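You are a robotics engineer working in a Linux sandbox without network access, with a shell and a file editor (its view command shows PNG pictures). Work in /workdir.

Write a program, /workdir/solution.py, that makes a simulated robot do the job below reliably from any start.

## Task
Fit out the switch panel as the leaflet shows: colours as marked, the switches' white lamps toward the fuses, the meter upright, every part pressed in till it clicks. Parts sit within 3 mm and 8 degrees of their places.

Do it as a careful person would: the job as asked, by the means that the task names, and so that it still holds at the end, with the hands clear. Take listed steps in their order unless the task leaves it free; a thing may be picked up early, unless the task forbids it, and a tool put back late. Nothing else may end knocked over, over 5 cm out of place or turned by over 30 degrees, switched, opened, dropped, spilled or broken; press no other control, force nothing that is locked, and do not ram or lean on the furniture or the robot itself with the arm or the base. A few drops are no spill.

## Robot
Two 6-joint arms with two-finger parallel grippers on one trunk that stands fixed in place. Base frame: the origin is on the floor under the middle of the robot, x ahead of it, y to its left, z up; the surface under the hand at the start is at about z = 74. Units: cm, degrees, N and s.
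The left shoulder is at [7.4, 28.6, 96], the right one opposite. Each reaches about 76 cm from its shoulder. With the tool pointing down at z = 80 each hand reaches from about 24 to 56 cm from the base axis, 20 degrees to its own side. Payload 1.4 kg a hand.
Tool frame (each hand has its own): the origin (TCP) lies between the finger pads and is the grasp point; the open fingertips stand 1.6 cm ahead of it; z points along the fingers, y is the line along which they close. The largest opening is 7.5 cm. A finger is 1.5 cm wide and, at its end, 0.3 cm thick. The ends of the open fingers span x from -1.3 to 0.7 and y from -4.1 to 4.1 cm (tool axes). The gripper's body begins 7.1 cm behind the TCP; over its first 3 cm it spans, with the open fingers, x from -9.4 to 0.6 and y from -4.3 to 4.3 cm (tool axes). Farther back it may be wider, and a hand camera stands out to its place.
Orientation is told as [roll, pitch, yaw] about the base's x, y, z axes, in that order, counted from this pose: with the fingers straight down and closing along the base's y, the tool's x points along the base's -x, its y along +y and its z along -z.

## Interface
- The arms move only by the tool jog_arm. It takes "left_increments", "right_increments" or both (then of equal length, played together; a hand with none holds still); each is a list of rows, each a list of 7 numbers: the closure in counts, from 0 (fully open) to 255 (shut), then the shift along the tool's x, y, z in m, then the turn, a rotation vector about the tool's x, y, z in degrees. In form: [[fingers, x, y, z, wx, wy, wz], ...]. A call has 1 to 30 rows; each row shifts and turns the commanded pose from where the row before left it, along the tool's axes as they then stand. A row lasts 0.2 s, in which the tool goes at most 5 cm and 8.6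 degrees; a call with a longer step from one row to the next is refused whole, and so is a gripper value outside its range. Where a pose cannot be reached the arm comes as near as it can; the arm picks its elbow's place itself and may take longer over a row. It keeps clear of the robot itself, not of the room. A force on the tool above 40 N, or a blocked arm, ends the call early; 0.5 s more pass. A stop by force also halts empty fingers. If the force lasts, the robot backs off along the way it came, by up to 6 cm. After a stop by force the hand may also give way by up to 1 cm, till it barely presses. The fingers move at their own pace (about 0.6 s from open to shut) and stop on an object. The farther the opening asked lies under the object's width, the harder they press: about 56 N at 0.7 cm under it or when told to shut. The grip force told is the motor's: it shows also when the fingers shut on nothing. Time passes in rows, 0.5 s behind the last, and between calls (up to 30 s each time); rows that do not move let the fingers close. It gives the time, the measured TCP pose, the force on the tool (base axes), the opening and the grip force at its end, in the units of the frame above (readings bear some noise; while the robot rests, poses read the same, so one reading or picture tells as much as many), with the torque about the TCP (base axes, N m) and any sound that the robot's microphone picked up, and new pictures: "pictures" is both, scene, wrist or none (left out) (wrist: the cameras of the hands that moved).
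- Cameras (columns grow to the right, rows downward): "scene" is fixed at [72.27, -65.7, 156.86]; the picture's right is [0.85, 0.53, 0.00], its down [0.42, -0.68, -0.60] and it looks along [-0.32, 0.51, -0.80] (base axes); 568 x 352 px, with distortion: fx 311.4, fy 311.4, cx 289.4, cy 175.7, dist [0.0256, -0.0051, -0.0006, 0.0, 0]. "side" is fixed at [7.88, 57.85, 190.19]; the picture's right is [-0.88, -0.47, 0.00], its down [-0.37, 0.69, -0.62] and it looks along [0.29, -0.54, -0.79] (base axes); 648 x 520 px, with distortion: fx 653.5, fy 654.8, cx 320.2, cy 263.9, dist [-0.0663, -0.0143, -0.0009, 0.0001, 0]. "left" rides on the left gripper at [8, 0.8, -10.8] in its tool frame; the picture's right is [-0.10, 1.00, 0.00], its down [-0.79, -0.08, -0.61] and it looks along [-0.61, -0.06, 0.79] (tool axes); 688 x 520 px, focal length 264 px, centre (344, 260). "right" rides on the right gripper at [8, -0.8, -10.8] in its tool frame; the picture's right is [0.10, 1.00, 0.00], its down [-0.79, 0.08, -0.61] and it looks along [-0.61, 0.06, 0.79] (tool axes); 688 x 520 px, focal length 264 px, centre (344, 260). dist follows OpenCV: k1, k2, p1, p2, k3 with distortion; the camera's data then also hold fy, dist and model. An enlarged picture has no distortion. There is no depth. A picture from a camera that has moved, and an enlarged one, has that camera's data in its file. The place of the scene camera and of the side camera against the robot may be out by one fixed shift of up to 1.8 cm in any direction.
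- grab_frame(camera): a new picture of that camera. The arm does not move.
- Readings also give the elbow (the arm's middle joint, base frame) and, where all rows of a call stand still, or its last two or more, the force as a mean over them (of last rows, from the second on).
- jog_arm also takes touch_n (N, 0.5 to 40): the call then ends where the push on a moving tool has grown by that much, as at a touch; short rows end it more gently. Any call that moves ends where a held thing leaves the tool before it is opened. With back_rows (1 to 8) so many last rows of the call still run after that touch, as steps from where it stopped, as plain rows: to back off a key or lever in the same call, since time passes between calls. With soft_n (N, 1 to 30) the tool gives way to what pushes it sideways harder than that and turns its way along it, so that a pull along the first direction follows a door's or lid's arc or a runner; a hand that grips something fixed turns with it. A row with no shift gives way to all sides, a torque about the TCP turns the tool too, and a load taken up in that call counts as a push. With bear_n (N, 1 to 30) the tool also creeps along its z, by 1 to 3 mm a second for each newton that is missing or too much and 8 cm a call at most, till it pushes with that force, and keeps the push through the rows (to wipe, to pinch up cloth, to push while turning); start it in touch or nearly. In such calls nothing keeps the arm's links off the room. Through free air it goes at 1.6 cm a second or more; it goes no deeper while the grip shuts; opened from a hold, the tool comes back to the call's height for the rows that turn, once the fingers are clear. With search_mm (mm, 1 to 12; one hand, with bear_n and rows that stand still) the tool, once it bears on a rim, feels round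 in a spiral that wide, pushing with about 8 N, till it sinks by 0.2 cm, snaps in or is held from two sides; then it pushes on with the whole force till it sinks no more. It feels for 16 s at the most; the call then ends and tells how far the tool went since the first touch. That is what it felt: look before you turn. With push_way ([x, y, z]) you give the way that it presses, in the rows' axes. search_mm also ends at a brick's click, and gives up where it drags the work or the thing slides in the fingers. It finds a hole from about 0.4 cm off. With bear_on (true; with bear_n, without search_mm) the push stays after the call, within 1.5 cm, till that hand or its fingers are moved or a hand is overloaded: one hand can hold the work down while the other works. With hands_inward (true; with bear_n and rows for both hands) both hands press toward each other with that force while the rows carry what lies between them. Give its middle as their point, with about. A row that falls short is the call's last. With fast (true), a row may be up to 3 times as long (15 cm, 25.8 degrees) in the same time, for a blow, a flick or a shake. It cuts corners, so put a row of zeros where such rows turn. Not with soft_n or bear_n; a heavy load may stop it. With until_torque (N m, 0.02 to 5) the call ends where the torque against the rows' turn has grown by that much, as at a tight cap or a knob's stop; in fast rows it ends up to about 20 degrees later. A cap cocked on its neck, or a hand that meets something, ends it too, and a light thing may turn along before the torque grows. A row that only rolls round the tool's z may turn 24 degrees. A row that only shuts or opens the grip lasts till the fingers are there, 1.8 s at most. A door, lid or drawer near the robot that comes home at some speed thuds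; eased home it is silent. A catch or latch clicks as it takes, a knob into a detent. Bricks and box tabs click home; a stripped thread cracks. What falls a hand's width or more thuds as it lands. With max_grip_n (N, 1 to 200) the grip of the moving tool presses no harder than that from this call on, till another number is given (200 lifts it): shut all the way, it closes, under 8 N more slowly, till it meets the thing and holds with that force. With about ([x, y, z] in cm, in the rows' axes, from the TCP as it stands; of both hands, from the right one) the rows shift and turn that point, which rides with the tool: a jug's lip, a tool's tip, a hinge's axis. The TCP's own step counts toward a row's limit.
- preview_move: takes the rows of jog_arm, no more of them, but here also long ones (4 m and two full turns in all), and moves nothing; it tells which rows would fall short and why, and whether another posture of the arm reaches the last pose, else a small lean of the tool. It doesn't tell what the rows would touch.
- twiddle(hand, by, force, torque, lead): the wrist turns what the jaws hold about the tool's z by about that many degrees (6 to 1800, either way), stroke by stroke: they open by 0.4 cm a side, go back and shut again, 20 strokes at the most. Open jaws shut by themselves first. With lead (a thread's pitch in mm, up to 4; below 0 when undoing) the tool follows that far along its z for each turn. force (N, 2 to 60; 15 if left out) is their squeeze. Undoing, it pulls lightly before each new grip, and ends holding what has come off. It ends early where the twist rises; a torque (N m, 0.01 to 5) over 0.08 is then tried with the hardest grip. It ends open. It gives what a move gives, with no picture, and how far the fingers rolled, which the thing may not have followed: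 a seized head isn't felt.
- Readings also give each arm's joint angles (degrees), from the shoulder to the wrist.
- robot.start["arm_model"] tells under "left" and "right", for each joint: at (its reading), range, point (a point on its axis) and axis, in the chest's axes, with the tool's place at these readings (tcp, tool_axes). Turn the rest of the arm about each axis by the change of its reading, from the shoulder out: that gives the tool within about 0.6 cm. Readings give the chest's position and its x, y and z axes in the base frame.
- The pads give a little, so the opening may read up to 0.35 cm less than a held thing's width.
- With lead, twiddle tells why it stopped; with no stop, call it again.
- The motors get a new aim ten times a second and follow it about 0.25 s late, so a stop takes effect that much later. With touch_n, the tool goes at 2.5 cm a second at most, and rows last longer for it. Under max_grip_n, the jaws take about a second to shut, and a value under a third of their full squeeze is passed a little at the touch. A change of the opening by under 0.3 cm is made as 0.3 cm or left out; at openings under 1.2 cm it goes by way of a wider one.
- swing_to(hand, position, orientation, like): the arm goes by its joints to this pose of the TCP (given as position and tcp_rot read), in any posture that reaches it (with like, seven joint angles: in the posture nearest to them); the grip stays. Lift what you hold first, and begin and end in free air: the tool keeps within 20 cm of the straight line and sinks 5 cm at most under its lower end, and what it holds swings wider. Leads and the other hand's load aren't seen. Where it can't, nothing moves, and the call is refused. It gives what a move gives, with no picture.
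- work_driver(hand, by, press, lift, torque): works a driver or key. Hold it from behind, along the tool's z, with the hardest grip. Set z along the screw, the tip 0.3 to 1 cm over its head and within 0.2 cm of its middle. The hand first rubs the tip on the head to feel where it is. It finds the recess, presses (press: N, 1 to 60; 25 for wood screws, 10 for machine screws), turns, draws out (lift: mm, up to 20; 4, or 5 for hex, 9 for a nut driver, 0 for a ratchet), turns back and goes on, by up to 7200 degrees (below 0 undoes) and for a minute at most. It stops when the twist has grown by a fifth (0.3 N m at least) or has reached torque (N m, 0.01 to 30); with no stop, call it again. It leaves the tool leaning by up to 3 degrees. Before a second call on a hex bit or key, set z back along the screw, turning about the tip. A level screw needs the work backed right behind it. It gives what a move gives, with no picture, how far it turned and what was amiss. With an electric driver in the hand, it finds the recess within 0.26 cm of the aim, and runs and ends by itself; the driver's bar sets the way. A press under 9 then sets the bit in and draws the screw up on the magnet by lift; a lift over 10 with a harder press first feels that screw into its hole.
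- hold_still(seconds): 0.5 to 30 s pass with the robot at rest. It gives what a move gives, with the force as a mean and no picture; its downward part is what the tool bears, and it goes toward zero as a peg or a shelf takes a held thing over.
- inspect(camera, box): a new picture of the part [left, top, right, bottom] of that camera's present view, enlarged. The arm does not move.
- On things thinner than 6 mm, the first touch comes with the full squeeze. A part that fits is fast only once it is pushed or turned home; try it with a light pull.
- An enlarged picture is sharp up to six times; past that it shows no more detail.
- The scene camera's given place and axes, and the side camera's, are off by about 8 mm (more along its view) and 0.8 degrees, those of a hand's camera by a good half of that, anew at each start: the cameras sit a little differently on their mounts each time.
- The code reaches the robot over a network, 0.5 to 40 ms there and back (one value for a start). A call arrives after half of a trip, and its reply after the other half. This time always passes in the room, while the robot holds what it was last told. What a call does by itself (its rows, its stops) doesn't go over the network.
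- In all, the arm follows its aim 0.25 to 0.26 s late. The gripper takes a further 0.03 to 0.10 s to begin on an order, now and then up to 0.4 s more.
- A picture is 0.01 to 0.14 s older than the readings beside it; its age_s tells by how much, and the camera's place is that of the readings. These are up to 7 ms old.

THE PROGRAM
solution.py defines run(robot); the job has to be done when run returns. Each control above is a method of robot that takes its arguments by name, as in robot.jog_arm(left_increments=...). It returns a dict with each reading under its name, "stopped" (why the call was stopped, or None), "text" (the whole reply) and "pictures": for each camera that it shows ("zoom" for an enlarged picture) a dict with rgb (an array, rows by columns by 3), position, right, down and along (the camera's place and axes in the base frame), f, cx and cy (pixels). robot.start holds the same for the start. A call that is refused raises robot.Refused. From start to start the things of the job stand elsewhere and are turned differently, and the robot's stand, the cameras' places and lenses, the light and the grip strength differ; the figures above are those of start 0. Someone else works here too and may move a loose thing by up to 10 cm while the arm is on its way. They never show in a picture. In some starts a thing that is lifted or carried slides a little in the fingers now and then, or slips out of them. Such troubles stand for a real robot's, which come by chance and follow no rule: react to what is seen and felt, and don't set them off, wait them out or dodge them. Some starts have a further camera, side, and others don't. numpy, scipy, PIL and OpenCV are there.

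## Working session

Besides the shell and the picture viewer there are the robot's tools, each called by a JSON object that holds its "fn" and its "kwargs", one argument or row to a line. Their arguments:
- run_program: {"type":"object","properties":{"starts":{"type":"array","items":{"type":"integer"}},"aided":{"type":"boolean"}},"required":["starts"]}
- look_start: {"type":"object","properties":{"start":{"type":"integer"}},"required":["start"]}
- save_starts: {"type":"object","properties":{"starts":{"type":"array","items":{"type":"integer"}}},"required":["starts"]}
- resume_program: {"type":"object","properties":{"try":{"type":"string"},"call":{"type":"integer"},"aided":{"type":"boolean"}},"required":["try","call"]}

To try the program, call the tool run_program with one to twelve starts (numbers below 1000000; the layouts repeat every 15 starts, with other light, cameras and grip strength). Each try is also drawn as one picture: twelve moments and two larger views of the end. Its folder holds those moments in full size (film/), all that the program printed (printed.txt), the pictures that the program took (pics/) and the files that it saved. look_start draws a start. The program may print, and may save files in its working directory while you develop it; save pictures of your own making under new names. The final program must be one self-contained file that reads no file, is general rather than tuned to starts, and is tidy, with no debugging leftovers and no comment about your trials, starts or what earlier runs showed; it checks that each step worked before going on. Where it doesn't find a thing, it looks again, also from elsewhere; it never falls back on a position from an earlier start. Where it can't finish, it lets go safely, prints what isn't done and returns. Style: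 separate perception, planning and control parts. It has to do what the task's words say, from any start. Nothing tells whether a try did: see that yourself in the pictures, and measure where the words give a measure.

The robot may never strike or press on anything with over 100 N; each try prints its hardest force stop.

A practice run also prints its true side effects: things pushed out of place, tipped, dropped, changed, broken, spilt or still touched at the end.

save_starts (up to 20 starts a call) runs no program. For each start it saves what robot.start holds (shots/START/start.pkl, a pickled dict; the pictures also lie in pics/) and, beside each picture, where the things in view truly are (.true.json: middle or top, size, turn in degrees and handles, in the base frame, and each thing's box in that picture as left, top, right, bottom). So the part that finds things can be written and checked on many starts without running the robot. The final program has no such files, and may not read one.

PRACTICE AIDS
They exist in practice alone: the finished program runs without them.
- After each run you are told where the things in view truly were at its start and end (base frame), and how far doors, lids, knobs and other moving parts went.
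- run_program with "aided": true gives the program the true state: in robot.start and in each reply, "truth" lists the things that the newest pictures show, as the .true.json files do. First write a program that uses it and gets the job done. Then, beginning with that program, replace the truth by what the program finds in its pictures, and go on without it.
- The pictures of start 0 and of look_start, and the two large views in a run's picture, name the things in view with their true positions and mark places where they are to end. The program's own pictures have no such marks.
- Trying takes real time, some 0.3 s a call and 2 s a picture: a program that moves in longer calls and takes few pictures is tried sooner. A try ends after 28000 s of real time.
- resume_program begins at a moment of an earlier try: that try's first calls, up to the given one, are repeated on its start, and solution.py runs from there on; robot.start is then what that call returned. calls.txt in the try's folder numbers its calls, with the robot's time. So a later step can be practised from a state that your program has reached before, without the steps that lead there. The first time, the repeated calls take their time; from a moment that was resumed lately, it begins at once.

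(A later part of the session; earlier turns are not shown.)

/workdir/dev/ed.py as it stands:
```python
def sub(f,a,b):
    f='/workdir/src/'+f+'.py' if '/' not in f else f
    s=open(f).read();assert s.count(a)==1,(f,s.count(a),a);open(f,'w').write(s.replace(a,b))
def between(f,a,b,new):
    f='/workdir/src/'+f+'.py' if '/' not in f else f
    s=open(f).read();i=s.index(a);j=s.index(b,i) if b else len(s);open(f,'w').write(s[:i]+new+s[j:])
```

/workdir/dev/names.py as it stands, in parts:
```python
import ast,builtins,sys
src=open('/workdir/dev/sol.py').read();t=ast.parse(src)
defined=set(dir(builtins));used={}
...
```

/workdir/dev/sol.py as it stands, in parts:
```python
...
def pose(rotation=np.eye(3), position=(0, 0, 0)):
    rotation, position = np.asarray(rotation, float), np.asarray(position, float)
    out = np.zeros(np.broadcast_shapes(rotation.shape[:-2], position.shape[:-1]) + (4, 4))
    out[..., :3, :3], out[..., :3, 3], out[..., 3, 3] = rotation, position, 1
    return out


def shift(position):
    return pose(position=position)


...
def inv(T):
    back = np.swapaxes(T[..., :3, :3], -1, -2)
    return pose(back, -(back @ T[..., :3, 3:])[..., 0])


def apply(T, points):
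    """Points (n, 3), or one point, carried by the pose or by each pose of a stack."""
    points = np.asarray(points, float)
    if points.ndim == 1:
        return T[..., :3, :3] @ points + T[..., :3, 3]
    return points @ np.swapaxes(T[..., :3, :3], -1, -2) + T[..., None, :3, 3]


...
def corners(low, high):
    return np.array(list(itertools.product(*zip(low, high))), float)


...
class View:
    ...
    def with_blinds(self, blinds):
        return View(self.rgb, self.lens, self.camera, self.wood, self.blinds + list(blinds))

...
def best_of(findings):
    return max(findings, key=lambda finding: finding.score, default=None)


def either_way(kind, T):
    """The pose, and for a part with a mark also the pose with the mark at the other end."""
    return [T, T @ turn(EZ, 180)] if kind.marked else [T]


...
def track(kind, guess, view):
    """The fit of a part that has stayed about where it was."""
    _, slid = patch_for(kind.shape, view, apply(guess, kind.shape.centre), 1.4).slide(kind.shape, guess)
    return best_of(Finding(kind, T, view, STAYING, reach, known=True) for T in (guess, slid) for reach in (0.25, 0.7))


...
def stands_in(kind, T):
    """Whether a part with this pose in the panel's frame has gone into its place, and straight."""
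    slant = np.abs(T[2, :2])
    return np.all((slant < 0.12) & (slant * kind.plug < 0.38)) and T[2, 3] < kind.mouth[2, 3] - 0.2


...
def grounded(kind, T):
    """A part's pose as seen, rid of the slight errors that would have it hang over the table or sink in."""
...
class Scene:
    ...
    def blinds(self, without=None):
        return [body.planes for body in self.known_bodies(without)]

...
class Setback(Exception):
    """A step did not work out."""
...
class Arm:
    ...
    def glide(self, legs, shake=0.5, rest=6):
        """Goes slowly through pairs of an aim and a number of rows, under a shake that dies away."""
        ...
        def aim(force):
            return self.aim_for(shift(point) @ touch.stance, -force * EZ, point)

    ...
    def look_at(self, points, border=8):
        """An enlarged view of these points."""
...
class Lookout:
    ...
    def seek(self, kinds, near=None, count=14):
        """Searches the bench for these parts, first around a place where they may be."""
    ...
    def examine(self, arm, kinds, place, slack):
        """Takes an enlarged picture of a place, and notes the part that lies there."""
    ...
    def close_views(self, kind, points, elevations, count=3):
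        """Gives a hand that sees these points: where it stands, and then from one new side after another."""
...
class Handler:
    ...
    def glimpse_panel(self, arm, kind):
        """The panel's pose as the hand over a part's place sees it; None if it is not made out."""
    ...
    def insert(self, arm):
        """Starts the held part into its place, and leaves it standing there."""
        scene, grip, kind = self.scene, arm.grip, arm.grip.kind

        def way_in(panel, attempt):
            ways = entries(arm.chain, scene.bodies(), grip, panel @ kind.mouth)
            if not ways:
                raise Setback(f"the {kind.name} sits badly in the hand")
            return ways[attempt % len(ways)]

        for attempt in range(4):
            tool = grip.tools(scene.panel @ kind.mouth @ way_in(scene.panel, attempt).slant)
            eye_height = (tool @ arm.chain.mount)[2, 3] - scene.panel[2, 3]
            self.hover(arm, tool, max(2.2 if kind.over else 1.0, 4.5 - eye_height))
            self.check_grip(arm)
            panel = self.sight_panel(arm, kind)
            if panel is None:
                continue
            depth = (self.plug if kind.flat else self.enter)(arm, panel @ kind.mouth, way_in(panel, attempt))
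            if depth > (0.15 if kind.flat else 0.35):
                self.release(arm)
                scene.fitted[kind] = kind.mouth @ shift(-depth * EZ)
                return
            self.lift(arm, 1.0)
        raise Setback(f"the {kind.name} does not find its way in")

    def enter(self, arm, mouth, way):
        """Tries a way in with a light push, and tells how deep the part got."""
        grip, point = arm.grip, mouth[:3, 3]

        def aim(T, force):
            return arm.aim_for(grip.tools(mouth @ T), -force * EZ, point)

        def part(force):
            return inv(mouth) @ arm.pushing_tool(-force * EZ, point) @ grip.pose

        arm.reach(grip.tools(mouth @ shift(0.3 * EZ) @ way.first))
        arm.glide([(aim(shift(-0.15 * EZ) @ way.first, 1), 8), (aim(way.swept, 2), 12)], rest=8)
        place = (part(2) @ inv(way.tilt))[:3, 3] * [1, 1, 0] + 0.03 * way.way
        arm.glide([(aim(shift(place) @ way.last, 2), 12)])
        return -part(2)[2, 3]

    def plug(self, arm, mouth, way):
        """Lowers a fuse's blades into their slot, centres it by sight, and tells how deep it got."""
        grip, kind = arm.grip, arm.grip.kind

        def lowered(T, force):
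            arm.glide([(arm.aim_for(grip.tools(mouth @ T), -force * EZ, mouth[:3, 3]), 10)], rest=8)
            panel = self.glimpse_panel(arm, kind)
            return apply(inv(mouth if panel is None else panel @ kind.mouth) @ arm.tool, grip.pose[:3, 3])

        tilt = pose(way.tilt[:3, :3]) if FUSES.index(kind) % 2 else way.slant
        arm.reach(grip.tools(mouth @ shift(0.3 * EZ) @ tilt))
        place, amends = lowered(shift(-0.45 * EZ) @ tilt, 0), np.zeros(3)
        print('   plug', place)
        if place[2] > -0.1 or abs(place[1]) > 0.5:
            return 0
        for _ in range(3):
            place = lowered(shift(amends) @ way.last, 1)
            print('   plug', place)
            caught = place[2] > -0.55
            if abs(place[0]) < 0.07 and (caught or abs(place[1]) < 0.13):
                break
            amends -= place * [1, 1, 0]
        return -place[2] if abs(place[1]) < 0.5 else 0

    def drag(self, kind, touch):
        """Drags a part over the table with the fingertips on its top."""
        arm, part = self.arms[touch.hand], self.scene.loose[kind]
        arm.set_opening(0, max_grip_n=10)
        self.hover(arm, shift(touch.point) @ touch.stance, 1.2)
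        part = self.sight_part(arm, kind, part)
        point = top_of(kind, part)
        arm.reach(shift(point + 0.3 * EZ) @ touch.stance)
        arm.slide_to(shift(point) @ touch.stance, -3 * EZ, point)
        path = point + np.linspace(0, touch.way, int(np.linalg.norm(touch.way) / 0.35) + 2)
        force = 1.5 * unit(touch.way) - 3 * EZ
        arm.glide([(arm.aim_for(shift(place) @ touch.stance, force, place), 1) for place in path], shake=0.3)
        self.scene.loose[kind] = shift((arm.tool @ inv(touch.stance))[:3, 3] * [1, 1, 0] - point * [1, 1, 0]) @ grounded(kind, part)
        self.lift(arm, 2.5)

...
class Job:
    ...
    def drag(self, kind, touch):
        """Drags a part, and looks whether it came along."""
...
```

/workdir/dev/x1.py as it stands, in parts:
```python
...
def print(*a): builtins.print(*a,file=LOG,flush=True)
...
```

```bash
cd /workdir; for s in 36 33 38; do echo == $s; grep -E "^   plug |plugg|press |Setback|RESULT" runs/030_start$s/log.txt | grep -v UNSURE | sed -e 's/ su.*in[0-9.]* / /' -e 's/  */ /g' | cut -c1-120 | head -42; done
```

```text
== 36
 plug [-0.18 0.12 -0.2 ]
 plug [-0.16 0.01 -0.66]
 plug [-0.03 -0.01 -0.64]
 f29 plugg orange fuse [-1.28 -1.13 -0.42 -0.01 -0.02 0.3 ] 
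 press right lean15 str25 top79.95 travel0.30 clicks1 3:79.39 8:79.29
 -> RESULT orange fuse done=True proud=0.00 panel[ 47.35 -14.52] -89.8
 plug [-0.01 0.03 -0.14]
 plug [-0. 0.06 -0.29]
 f41 plugg red fuse [ 1.12 -0.18 -0.37 0. -0. 0.68] 
 press right lean11 str27 top80.34 travel0.68 clicks1 3:79.74 9:79.49
 -> RESULT red fuse done=True proud=0.00 panel[ 47.41 -14.53] -89.7
 plug [-0.04 -0.14 -0.2 ]
 plug [-0.03 -0.13 -0.21]
 f57 plugg blue fuse [ 0.66 -2.13 -0.02 0.02 -0.03 0.24] 
 press right lean6 str27 top79.88 travel0.24 clicks0 3:79.23 9:78.97 18:78.69 27:78.34 27:78.37 3:78.76
 f60 plugg blue fuse [ 0.82 0.36 0.19 -0.02 -0.06 0.18] 
 press right lean6 str27 top79.82 travel0.18 clicks1 3:79.27 9:79.17
 -> RESULT blue fuse done=True proud=0.00 panel[ 47.43 -14.46] -89.7
 plug [ 0. 0.12 -0.11]
 plug [-0.15 0.14 -0.28]
 plug [-0.04 0.18 -0.25]
 f85 plugg yellow fuse [-0.29 -0.52 -0.27 0.01 -0.04 0.83] 
 f88 plugg yellow fuse [-1.77 0.21 -0.04 0.03 -0.02 0.8 ] 
 f91 plugg yellow fuse [-2.18 0.12 0.23 -0.04 -0.02 0.81] 
Setback: the yellow fuse does not stand in its place
 plug [ 0.01 -0.04 -0.14]
 plug [-0.02 0.28 -0.22]
 f103 plugg yellow fuse [ 8.08 0.52 -1.03 -0.01 0.2 0.75] 
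 f106 plugg yellow fuse [12.14 1.64 -0.78 0.01 0.37 0.69] 
 f109 plugg yellow fuse [12.11 1.41 -1.02 -0.05 0.38 0.69] 
Setback: the yellow fuse does not stand in its place
Setback: the yellow fuse is not where it was
 plug [-0.08 0.42 0.08]
 plug [ 0. 0.16 -0.1 ]
 plug [ 0.04 -0.13 -0.27]
 plug [ 0.02 0.32 -0.31]
 f136 plugg yellow fuse [-6.9 -0.04 -0.1 -0. -0.07 0.81] 
 f139 plugg yellow fuse [-11.36 -0.23 -0.43 0.12 -0.04 0.77] 
 f142 plugg yellow fuse [-11.6 0.54 0.9 -0.11 -0.03 0.75] 
Setback: the yellow fuse does not stand in its place
 plug [ 0.01 -0.01 -0.15]
 plug [ 0.02 -0. -0.22]
== 33
 plug [-0.24 0.15 -0.04]
 plug [-0.2 0.14 -0.02]
 plug [-0.21 0.26 0.01]
 plug [-0. -0.03 -0.07]
Setback: the orange fuse does not find its way in
 plug [-0.04 0.08 -0.11]
 plug [ 0. 0.08 -0.19]
 f48 plugg orange fuse [-1.67 -0.05 -0.35 0. -0.06 0.78] 
 f51 plugg orange fuse [-3.23 0.65 -0.07 0.02 -0.02 0.72] 
 f54 plugg orange fuse [-3.15 -0.2 0.22 0.01 -0. 0.68] 
 press right lean23 str23 top80.32 travel0.68 clicks1 3:79.88 8:79.86 15:79.58
 -> RESULT orange fuse done=True proud=0.00 panel[ 49.21 -10.65] -90.7
 plug [-0. -0.01 -0.16]
 plug [ 0. -0.01 -0.28]
 f71 plugg red fuse [ 0.18 0.87 -0.01 -0. -0.01 0.64] 
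 press right lean20 str24 top80.29 travel0.64 clicks1 3:79.81 8:79.69
 -> RESULT red fuse done=True proud=0.00 panel[ 49.22 -10.59] -90.6
 plug [-0.17 0.19 -0.06]
 plug [-0.01 -0. -0.13]
 plug [-0. -0. -0.18]
 f90 plugg blue fuse [ 0.19 -0.46 -0.07 -0. -0.02 0.75] 
 f93 plugg blue fuse [-0.26 -1.79 -1.13 0.02 -0.02 0.76] 
 f96 plugg blue fuse [-0.24 -0.21 0.22 -0.02 -0.02 0.77] 
Setback: the blue fuse does not stand in its place
Setback: the blue fuse is not to be seen
Setback: the blue fuse is not to be seen
Setback: the blue fuse is not to be seen
Setback: the blue fuse is not to be seen
 -> RESULT blue fuse done=False proud=9.00 panel[ 49.27 -10.68] -90.7
 plug [-0.01 0.09 -0.19]
 plug [-0.01 0.1 -0.31]
 f140 plugg yellow fuse [-3.38 0.02 -0.39 0. -0.07 0.71] 
 press right lean12 str26 top80.35 travel0.71 clicks0 3:79.89 9:79.68 17:79.56 26:79.36 26:79.31 3:79.48
 f143 plugg yellow fuse [ 0.54 -0.2 0.07 0.02 -0.02 0.36] 
 press right lean11 str26 top80.04 travel0.36 clicks1 3:79.51 9:79.46
 -> RESULT yellow fuse done=True proud=0.00 panel[ 49.19 -10.5 ] -90.5
== 38
 plug [ 0. -0.06 -0.11]
 plug [-0. -0.05 -0.15]
 plug [0.25 0.15 0.04]
 plug [ 0.08 0.21 -0.07]
 plug [0.18 0.16 0.03]
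Setback: the orange fuse does not find its way in
 plug [-0.05 0.1 -0.21]
 plug [-0. 0.08 -0.29]
 f57 plugg orange fuse [-3. 0.42 0.4 -0.03 -0.04 0.66] 
 press right lean19 str25 top80.31 travel0.66 clicks1 3:80.02 8:79.93 16:79.74
 -> RESULT orange fuse done=True proud=0.00 panel[ 48.45 -15.03] -90.2
 plug [-0.02 -0.1 -0.13]
 plug [-0.02 0.07 -0.2 ]
 f73 plugg red fuse [-1.7 -0.46 -0.22 0. -0.02 0.72] 
 press right lean15 str26 top80.37 travel0.72 clicks1 3:79.99 9:79.87 17:79.65
 -> RESULT red fuse done=True proud=0.00 panel[ 48.48 -14.99] -90.1
 plug [-0.01 0.02 -0.14]
 plug [-0. 0.02 -0.24]
 f89 plugg blue fuse [ 0.17 0.04 0. -0.01 0. 0.67] 
 press right lean11 str26 top80.32 travel0.67 clicks1 3:79.71 9:79.51
 -> RESULT blue fuse done=True proud=0.00 panel[ 48.49 -15.01] -90.1
 plug [-0.19 0.21 -0.04]
 plug [-0.05 0.11 -0.16]
 plug [-0.04 0.13 -0.33]
 f110 plugg yellow fuse [ 2.69 -0.61 -0.24 -0. -0.03 0.64] 
 press right lean7 str27 top80.27 travel0.64 clicks1 3:79.64 9:79.43
 -> RESULT yellow fuse done=True proud=0.00 panel[ 48.48 -15.01] -90.1
```

```bash
cd /workdir && grep -A14 "blue fuse does not stand" runs/030_start33/log.txt | cut -c1-150; grep -n "def measure(" -A32 src/i_looking.py | cut -d- -f2-; grep -n "^def track" -A22 src/f3_recognising.py | cut -d- -f2-;  grep -h Setback runs/030*/log.txt | sed 's/the [a-z]* fuse/F/' | cut -c1-70 | sort | uniq -c | sort -rn
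```

```text
Setback: the blue fuse does not stand in its place
[972s c396 r1384 p97] seek_panel 
   f98 panel [-0.   -0.04  0.02 -0.05  0.04 -0.04]
[978s c398 r1391 p97] STEP advance blue fuse
   f99 track blue fuse su0.48 sh0.73 in1.0 [-0.74  0.09 -0.15  0.09 -0.04  0.03] 
   f100 recognise none ['blue fuse'] [53.25 -8.08 79.38]
[983s c401 r1403 p102] seek 1 (array([53.25, -8.08, 79.38]),)
   f101 recognise none ['blue fuse'] [52.59 -5.43 74.6 ]
   f102 recognise none ['blue fuse'] [56.2  -8.57 74.6 ]
   f103 recognise none ['blue fuse'] [59.82 -4.4  74.6 ]
   f104 recognise none ['blue fuse'] [53.58 -6.93 74.6 ]
   -> missing ['blue fuse']
Setback: the blue fuse is not to be seen
[1136s c448 r1550 p117] seek_panel 
   f105 panel [-0.09 -0.03  0.11 -0.14 -0.07 -0.07]
217:    def measure(self, kind):
        """Finds out how a loose part lies, beginning where it is expected."""
        scene = self.scene
        expected = scene.loose.pop(kind, None)
        if expected is not None:
            scene.lost[kind] = apply(expected, kind.shape.centre)
        near = scene.lost.get(kind)
        if near is not None:
            points = near + corners([-2, -2, 0], [2, 2, 0.5]) if expected is None else apply(expected, kind.skin)
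            for arm in self.close_views(kind, points[points[:, 2] > points[:, 2].mean()], (55, 70, 85), count=1):
                if expected is not None:
                    view = arm.look_at(apply(expected, kind.corners), 14).with_blinds(scene.blinds())
                    finding = best_of(track(kind, T, view) for T in either_way(kind, expected))
                    if finding.share > 0.8 and finding.sure and finding.in_sight > 0.6:
                        scene.loose[kind] = grounded(kind, finding.pose)
                        return
                if self.examine(arm, [kind], near, 3.5):
                    return
        self.seek([kind], near)
        if kind not in scene.loose:
            raise Setback(f"the {kind.name} is not to be seen")

    def measure_fitted(self, kind):
        """Finds out how a part stands in its place; if it does not, it counts as loose or lost."""
        scene = self.scene
        place = scene.panel @ scene.fitted[kind]
        points, stuck = apply(place, kind.skin), []
        for arm in self.close_views(kind, points[points[:, 2] > points[:, 2].max() - 0.3], (40, 55)):
            reach = kind.shape.radius + 3
            view = arm.look_at(place[:3, 3] + corners([-reach, -reach, 0.8], [reach, reach, 2]))
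            panel = near_panel(scene.panel, view.with_blinds(scene.part_blinds()))
            if panel is None:
                panel = near_panel(scene.panel, arm.look().with_blinds(scene.part_blinds()))
89:def track(kind, guess, view):
    """The fit of a part that has stayed about where it was."""
    _, slid = patch_for(kind.shape, view, apply(guess, kind.shape.centre), 1.4).slide(kind.shape, guess)
    return best_of(Finding(kind, T, view, STAYING, reach, known=True) for T in (guess, slid) for reach in (0.25, 0.7))


def pinched(kind, in_hand, grasp, square):
    """A part's pose in the hand after the jaws have centred it, and maybe squared it up."""
    along = in_hand[1, :3]
    axis = np.sign(along) * (np.abs(along) == np.abs(along).max())
    planned = angle_between(grasp[:3, 1], axis) < 1
    T = about(TIP, pose(align(in_hand[:3, :3] @ axis, EY))) @ in_hand if square or planned else in_hand
    return shift(-apply(T, apply(grasp, TIP) if planned else kind.shape.centre)[1] * EY) @ T


def held_finding(kind, guess, view, tool):
    """The fit of a part in the hand; it may have slid or swung, and its colours may be in shade."""
    options = dict(least_support=-0.6, known=True, axes=tool[:3, :3])
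    best = best_of(Finding(kind, guess, view, PINCHED, reach, **options) for reach in (0.25, 0.7))
    if best.share < 0.8:
        moves = [nudge(twist * size) for twist in np.diag([0, 18, 0, 0.5, 0, 0.5])[[1, 3, 5]] for size in (-2, -1, 1, 2)]
        other = best_of(Finding(kind, tool @ about(TIP, move) @ inv(tool) @ guess, view, SLIPPED, **options) for move in moves)
        if other.sure and other.score > best.score + 0.1:
     35 Setback: F does not stand in its place
     22 Setback: F is not to be seen
     14 Setback: F is not where it was
      8 Setback: F does not find its way in
      4 Setback: the fingers do not get round F
      4 Setback: F is not in the hand
      3 Setback: F sits badly in the hand
      2 Setback: there is no free way
      1 Setback: the jaws have caught F by an edge
      1 Setback: the jaws do not close on F
      1 Setback: stopped in row 6 (right hand): the held thing left the tool; 
      1 Setback: a pose is out of reach
```

```bash
cd /workdir && python3 - <<'E'
import sys;sys.path.insert(0,'/workdir/dev')
from ed import *
between('j_handling','    def plug(self, arm, mouth, way):','    def drag(self','''    def rim_offset(self, arm):
        """How far off its slot's middle a held fuse is seen to stand, if its body rests on the rim."""
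        grip = arm.grip
        panel = self.glimpse_panel(arm, grip.kind)
        if panel is None:
            return None
        x, y, z = apply(inv(panel @ grip.kind.mouth) @ arm.tool, grip.pose[:3, 3])
        print('   seen', np.round([x, y, z], 2))
        return np.array([x, y, 0]) if z < -0.58 and (abs(x) > 0.08 or abs(y) > 0.15) else None

''')
sub('j_handling','''            depth = (self.plug if kind.flat else self.enter)(arm, panel @ kind.mouth, way_in(panel, attempt))
            if depth > (0.15 if kind.flat else 0.35):
''','''            depth = self.enter(arm, panel @ kind.mouth, way_in(panel, attempt))
            if depth > 0.35:
''')
sub('j_handling','''        arm.glide([(aim(shift(place) @ way.last, 2), 12)])
        return''','''        arm.glide([(aim(shift(place) @ way.last, 2), 12)])
        for _ in range(3 if grip.kind.flat else 0):
            offset = self.rim_offset(arm)
            if offset is None:
                break
            if abs(offset[1]) > 0.55:
                return 0
            place -= offset
            arm.glide([(aim(shift(place) @ way.last, 1), 8)], rest=8)
        return''')
sub('f3_recognising','''    return np.all((slant < 0.12) & (slant * kind.plug < 0.38)) and T[2, 3] < kind.mouth[2, 3] - 0.2
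''','''    depth = kind.mouth[2, 3] - T[2, 3]
    return np.all((slant < 0.12) & (slant * kind.plug < 0.38)) and depth > (0.08 if kind.flat else 0.2)
''')
between('i_looking','''        near = scene.lost.get(kind)
        if near is not None:
            points = near + corners''','''        self.seek([kind], near)
        if kind not in scene.loose:
            raise Setback(f"the {kind.name} is not to be seen")

    def measure_fitted''','''        near = scene.lost.get(kind)
        if near is not None:
            around = near + corners([-2, -2, 0], [2, 2, 0.5])
            points = around if expected is None else apply(expected, kind.skin)
            upper = points[points[:, 2] > points[:, 2].mean()]
            for arm in self.close_views(kind, upper, (55, 70, 85), count=1):
                finding = None if expected is None else self.follow(arm, kind, expected)
                if (finding is None or finding.share < 0.8) and self.examine(arm, [kind], near, 3.5):
                    return
                if finding:
                    scene.loose[kind] = grounded(kind, finding.pose)
                    return
''')
sub('i_looking','''    def measure(self, kind):
''','''    def follow(self, arm, kind, expected):
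        """The fit of a part that lies about as expected and in good sight, or None."""
        view = arm.look_at(apply(expected, kind.corners), 14).with_blinds(self.scene.blinds())
        finding = best_of(track(kind, T, view) for T in either_way(kind, expected))
        return finding if finding.sure and finding.in_sight > 0.6 else None

    def measure(self, kind):
''')
E
grep -h -B1 -A3 "^   f[0-9]* track .* sh0.\(6[89]\|7.\) in\(0.[7-9]\|1.0\) [^U]*$" runs/027*/log.txt runs/028*/log.txt | grep -A1 -E "track .* sh0.(6[89]|7.) " | grep -B1 "recognise none" | cut -c1-120 | head -30; grep -h -B6 -A8 "by an edge" runs/030*/log.txt | cut -c1-170
```

```text
   f48 track orange fuse su0.48 sh0.69 in1.0 [-1.08  0.54  1.27 -0.07 -0.1   0.07] 
   f49 recognise none ['orange fuse'] [51.75  0.62 79.29]
[869s c343 r1219 p113] STEP advance blue fuse
   f89 track blue fuse su0.44 sh1.00 in1.0 [ 0.45  0.3   0.34 -0.16  0.04  0.04] 
[874s c345 r1225 p115] carry blue fuse fit c0.0 left w0.51 lean36>36 at[51.38 12.45] to[51.36 12.32] tip[-0.35  0.    1.49]
   f90 track blue fuse su0.66 sh0.98 in1.0 [ 0.49 -0.14  0.6   0.23  0.01 -0.16] 
   reach miss [ 0.17 -0.02 -0.15]
   f91 track blue fuse su0.64 sh0.97 in1.0 [ 0.13 -0.06 -0.48 -0.    0.03 -0.14] 
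Setback: the jaws have caught the blue fuse by an edge
[903s c358 r1253 p116] seek_panel 
   f92 panel [-0.01  0.02  0.13 -0.1   0.08  0.02]
[911s c361 r1262 p116] STEP advance blue fuse
   f93 track blue fuse su0.45 sh1.00 in1.0 [ 0.22  0.23  0.17 -0.04 -0.04  0.01] 
[915s c363 r1269 p118] carry blue fuse fit c0.0 left w0.51 lean51>51 at[51.34 12.48] to[51.36 12.32] tip[-0.18  0.    1.66]
   f94 track blue fuse su0.31 sh0.76 in0.9 [-0.83  0.01  0.52  0.28  0.02 -0.12] 
   f95 track blue fuse su0.25 sh0.98 in0.8 [-0.44  0.05 -3.17  0.29 -0.07  0.02] 
   f96 track blue fuse su-0.02 sh0.61 in0.8 [-0.27 -0.47  3.29  0.36  0.01 -0.06] UNSURE
```

```bash
cd /workdir && grep -B5 -A1 "out of reach$" runs/028_start35/log.txt | cut -c1-190 | head -44; grep -B4 -A1 "out of reach$" runs/028_start34/log.txt | cut -c1-190 | head -20
```

```text
   f89 panel [-0.07  0.08 -0.13  0.09 -0.1  -0.02]
[1223s c481 r1778 p159] STEP advance fuse cover
   f90 track fuse cover su0.53 sh0.94 in1.0 [ 0.07 -0.11 -1.07 -0.14  0.53  0.05] 
[1229s c483 r1789 p162] carry fuse cover fit c2.1 left w2.06 lean24>24 at[59.2  43.39] to[50.85 14.61] tip[0.   0.   1.83]
   f91 track fuse cover su0.41 sh0.92 in0.9 [-0.3  -0.23  0.13 -0.1   0.58  0.06] 
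Setback: a pose is out of reach
[1246s c488 r1803 p164] seek_panel 
   f92 panel [-0.02 -0.03  0.   -0.    0.03  0.  ]
[1254s c491 r1810 p164] STEP advance fuse cover
   f93 track fuse cover su0.55 sh0.95 in1.0 [ 0.25 -0.15  0.21  0.08 -0.18  0.12] 
[1260s c493 r1821 p168] carry fuse cover turn c3.9 left w2.06 lean42>42 at[59.33 43.54] to[28.11 15.17] tip[0.   0.   0.76]
   f94 track fuse cover su0.60 sh0.88 in1.0 [-0.17 -0.13 -0.14  0.04  0.46  0.08] 
Setback: a pose is out of reach
[1277s c498 r1837 p170] seek_panel 
--
[1324s c514 r1894 p176] STEP advance fuse cover
   f99 track fuse cover su-1.00 sh0.00 in0.0 [ 0.    0.    0.   -0.5   7.47 -0.  ] UNSURE
   f100 recog fuse cover su0.57 sh0.88 in1.0 [ 0.   -0.    1.   58.09 42.22 74.11] 
[1330s c517 r1909 p184] carry fuse cover fit c2.7 left w2.06 lean12>12 at[58.08 42.22] to[50.85 14.61] tip[-3.57  0.    1.62]
   f101 track fuse cover su0.71 sh0.94 in1.0 [ 0.13 -0.01 -0.06  0.04  0.22  0.08] 
Setback: a pose is out of reach
[1351s c522 r1927 p185] seek_panel 
   f102 panel [-0.06  0.06 -0.04  0.   -0.01 -0.01]
[1357s c524 r1932 p185] STEP advance fuse cover
   f103 track fuse cover su0.50 sh0.94 in1.0 [ 0.03 -0.13 -0.1  -0.04  0.19  0.08] 
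[1363s c526 r1943 p189] carry fuse cover fit c1.9 left w2.06 lean12>12 at[57.92 42.11] to[50.85 14.61] tip[-3.57  0.    1.62]
   f104 track fuse cover su0.64 sh0.93 in0.8 [-0.21 -0.11  0.27  0.1   0.84  0.1 ] 
Setback: a pose is out of reach
[1379s c531 r1960 p191] seek_panel 
[1410s c538 r1930 p188] STEP advance fuse cover
   f127 track fuse cover su0.10 sh0.91 in1.0 [ 0.    0.09  0.49  0.18  0.1  -0.05] 
[1417s c541 r1943 p193] carry fuse cover fetch c7.0 left w2.13 lean41>41 at[71.01 15.77] to[ 28. -12.] tip[ 5.68 -0.23  1.68]
   f128 track fuse cover su0.30 sh0.87 in0.8 [-0.35 -0.31  0.74 -0.11 -1.41 -0.02] 
Setback: a pose is out of reach
[1437s c547 r1962 p194] seek_panel 
--
[1442s c549 r1967 p194] STEP advance fuse cover
   f130 track fuse cover su0.27 sh0.87 in1.0 [-0.02  0.03  0.15  0.14 -0.14  0.1 ] 
[1447s c551 r1975 p199] carry fuse cover fetch c7.2 left w2.13 lean28>28 at[71.13 15.93] to[27.07 35.35] tip[ 6.68 -0.19  0.97]
   f131 track fuse cover su0.66 sh0.92 in0.8 [ 0.11 -0.17 -0.13 -0.32 -0.89 -0.45] 
Setback: a pose is out of reach
[1468s c557 r1996 p200] seek_panel 
```

```bash
cd /workdir && wc -l src/*.py && ls runs | tail -15
```

```text
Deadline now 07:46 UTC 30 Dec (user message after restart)
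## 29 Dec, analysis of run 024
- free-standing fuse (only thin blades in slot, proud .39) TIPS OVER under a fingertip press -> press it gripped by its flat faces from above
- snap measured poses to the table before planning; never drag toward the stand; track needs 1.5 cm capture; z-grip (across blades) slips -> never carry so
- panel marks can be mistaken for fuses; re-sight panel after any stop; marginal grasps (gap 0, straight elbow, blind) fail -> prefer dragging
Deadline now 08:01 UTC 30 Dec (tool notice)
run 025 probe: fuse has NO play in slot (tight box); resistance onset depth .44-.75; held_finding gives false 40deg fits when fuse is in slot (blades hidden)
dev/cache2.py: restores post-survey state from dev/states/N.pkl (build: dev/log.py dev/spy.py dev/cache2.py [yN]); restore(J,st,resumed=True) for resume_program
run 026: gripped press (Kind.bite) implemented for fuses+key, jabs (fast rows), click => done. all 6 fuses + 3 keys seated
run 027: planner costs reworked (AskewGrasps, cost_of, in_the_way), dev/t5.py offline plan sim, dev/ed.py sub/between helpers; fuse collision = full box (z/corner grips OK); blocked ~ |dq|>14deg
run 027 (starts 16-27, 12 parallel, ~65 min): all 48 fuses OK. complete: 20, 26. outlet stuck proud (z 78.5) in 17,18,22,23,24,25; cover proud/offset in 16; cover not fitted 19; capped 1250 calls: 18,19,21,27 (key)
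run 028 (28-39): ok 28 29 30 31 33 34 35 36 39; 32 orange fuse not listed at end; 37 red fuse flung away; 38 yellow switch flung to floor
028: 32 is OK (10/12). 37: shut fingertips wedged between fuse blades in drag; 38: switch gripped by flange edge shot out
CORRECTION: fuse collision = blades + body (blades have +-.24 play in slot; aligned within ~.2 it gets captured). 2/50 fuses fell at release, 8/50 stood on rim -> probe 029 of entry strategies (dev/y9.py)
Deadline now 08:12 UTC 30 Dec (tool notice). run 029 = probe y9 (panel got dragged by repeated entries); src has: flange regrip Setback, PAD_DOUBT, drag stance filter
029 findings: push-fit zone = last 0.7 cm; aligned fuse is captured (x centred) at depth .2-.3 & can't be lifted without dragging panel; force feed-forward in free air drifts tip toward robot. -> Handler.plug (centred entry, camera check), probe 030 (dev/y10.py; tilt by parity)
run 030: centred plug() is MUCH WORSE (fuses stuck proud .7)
   108 src/a_geometry.py
   128 src/b_kinematics.py
   111 src/c_models.py
   194 src/d_catalogue.py
   283 src/e_vision.py
    88 src/f1_calibration.py
   101 src/f2_finding.py
   159 src/f3_recognising.py
   150 src/g1_routes.py
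   123 src/g2_grasps.py
   291 src/g3_transfers.py
   148 src/g4_touches.py
   192 src/h_control.py
   269 src/i_looking.py
   237 src/j_handling.py
   120 src/k_job.py
  2702 total
029_start31
029_start33
029_start34
029_start35
029_start38
030_start28
030_start29
030_start30
030_start31
030_start33
030_start34
030_start35
030_start36
030_start37
030_start38
```

```bash
cd /workdir && cat src/k_job.py
```

```text
# =============================================================================================
# The job: from the first look to the last part
# =============================================================================================


class Job:
    """Takes the parts to their places in the leaflet's order, and gets over setbacks on the way."""

    def __init__(self, robot):
        self.lookout = Lookout(robot)
        self.handler = Handler(self.lookout)
        self.scene, self.chains, self.arms = self.lookout.scene, self.lookout.chains, self.lookout.arms
        self.troubles = (Setback, robot.Refused, ValueError)
        self.doubts = {kind: [] for kind in PARTS}
        self.done = set()

    def works(self, step, *arguments):
        try:
            step(*arguments)
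            return True
        except self.troubles as trouble:
            print(f"Setback: {trouble}")
            return False

    def attempt(self, step, *arguments):
        """Carries out a step and tells whether it worked; if not, frees the hands and checks the panel."""
        if self.works(step, *arguments):
            return True
        for arm in sorted(self.arms.values(), key=lambda arm: arm is not self.lookout.active):
            any(self.works(self.handler.free_hand, arm) for _ in range(3))
        if self.scene.surveyed:
            self.works(self.lookout.seek_panel, 0.6)
        return False

    def survey(self):
        self.lookout.stand_by()
        self.lookout.calibrate_arms()
        self.lookout.survey_furniture()
        self.lookout.seek(PARTS)
        self.scene.surveyed = True

    def carry(self, kind, transfer):
        arm = self.arms[transfer.hand]
        self.doubts[kind].append((transfer.hand, transfer.grasp))
        self.handler.pick(arm, kind, transfer)
        if transfer.purpose == "fit":
            self.handler.insert(arm)
        else:
            self.handler.put_down(arm, transfer.goal)
        self.doubts[kind].pop()

    def drag(self, kind, touch):
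        """Drags a part, and looks whether it came along."""
        start = self.scene.loose[kind]
        self.doubts[kind].append((touch.hand, inv(start) @ shift(touch.point) @ touch.stance))
        self.handler.drag(kind, touch)
        self.lookout.measure(kind)
        if np.linalg.norm(top_of(kind, self.scene.loose[kind]) - touch.point) > np.linalg.norm(touch.way) / 2:
            self.doubts[kind].pop()

    def advance(self, kind, staged=False):
        """Takes a loose part one step toward its place, or a neighbour out of the way."""
        self.lookout.measure(kind)
        move = next_move(self.chains, self.scene, kind, self.doubts[kind], staged)
        other = cost_of(move) > 8 and in_the_way(self.chains, self.scene, kind, cost_of(move))
        if other:
            self.lookout.measure(other)
            kind, move = other, next_move(self.chains, self.scene, other, self.doubts[other], staged=True)
        if move is None:
            raise Setback(f"there is no way to take the {kind.name}")
        if isinstance(move, Touch):
            self.drag(kind, move)
        else:
            self.carry(kind, move)

    def clear_ahead(self):
        """Fetches the parts that those before them, once in the panel, would put out of reach."""
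        for kind in PARTS[1:]:
            for _ in range(3):
                if not shut_in(self.chains, self.scene, kind):
                    break
                self.attempt(self.advance, kind, True)

    def push_home(self, kind):
        self.lookout.measure_fitted(kind)
        self.handler.press(kind)

    def clicks(self):
        return sum(arm.clicks for arm in self.arms.values())

    def fit(self, kind):
        """Works on a part till it has clicked home, or there is no more hope."""
        scene, presses, searches = self.scene, 0, 0
        for _ in range(20):
            clicks, standing = self.clicks(), kind in scene.fitted
            self.attempt(self.push_home if standing else self.advance, kind)
            if kind in scene.fitted and self.clicks() > clicks:
                scene.fitted[kind] = kind.seat
                self.done.add(kind)
            presses += standing
            searches = 0 if kind in scene.loose or kind in scene.fitted else searches + 1
            if kind in self.done or presses > 5 or searches > 3:
                return

    def work(self):
        if any(self.attempt(self.survey) for _ in range(3)):
            self.clear_ahead()
            for kind in PARTS:
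                if kind is not FUSE_COVER or all(fuse in self.scene.fitted for fuse in FUSES):
                    self.fit(kind)
        self.attempt(self.lookout.park)
        return [kind for kind in PARTS if kind not in self.done]


def run(robot):
    left_over = Job(robot).work()
    if left_over:
        print("Not done: " + ", ".join(kind.name for kind in left_over))
    else:
        print("All parts are in the panel and pressed home.")
```

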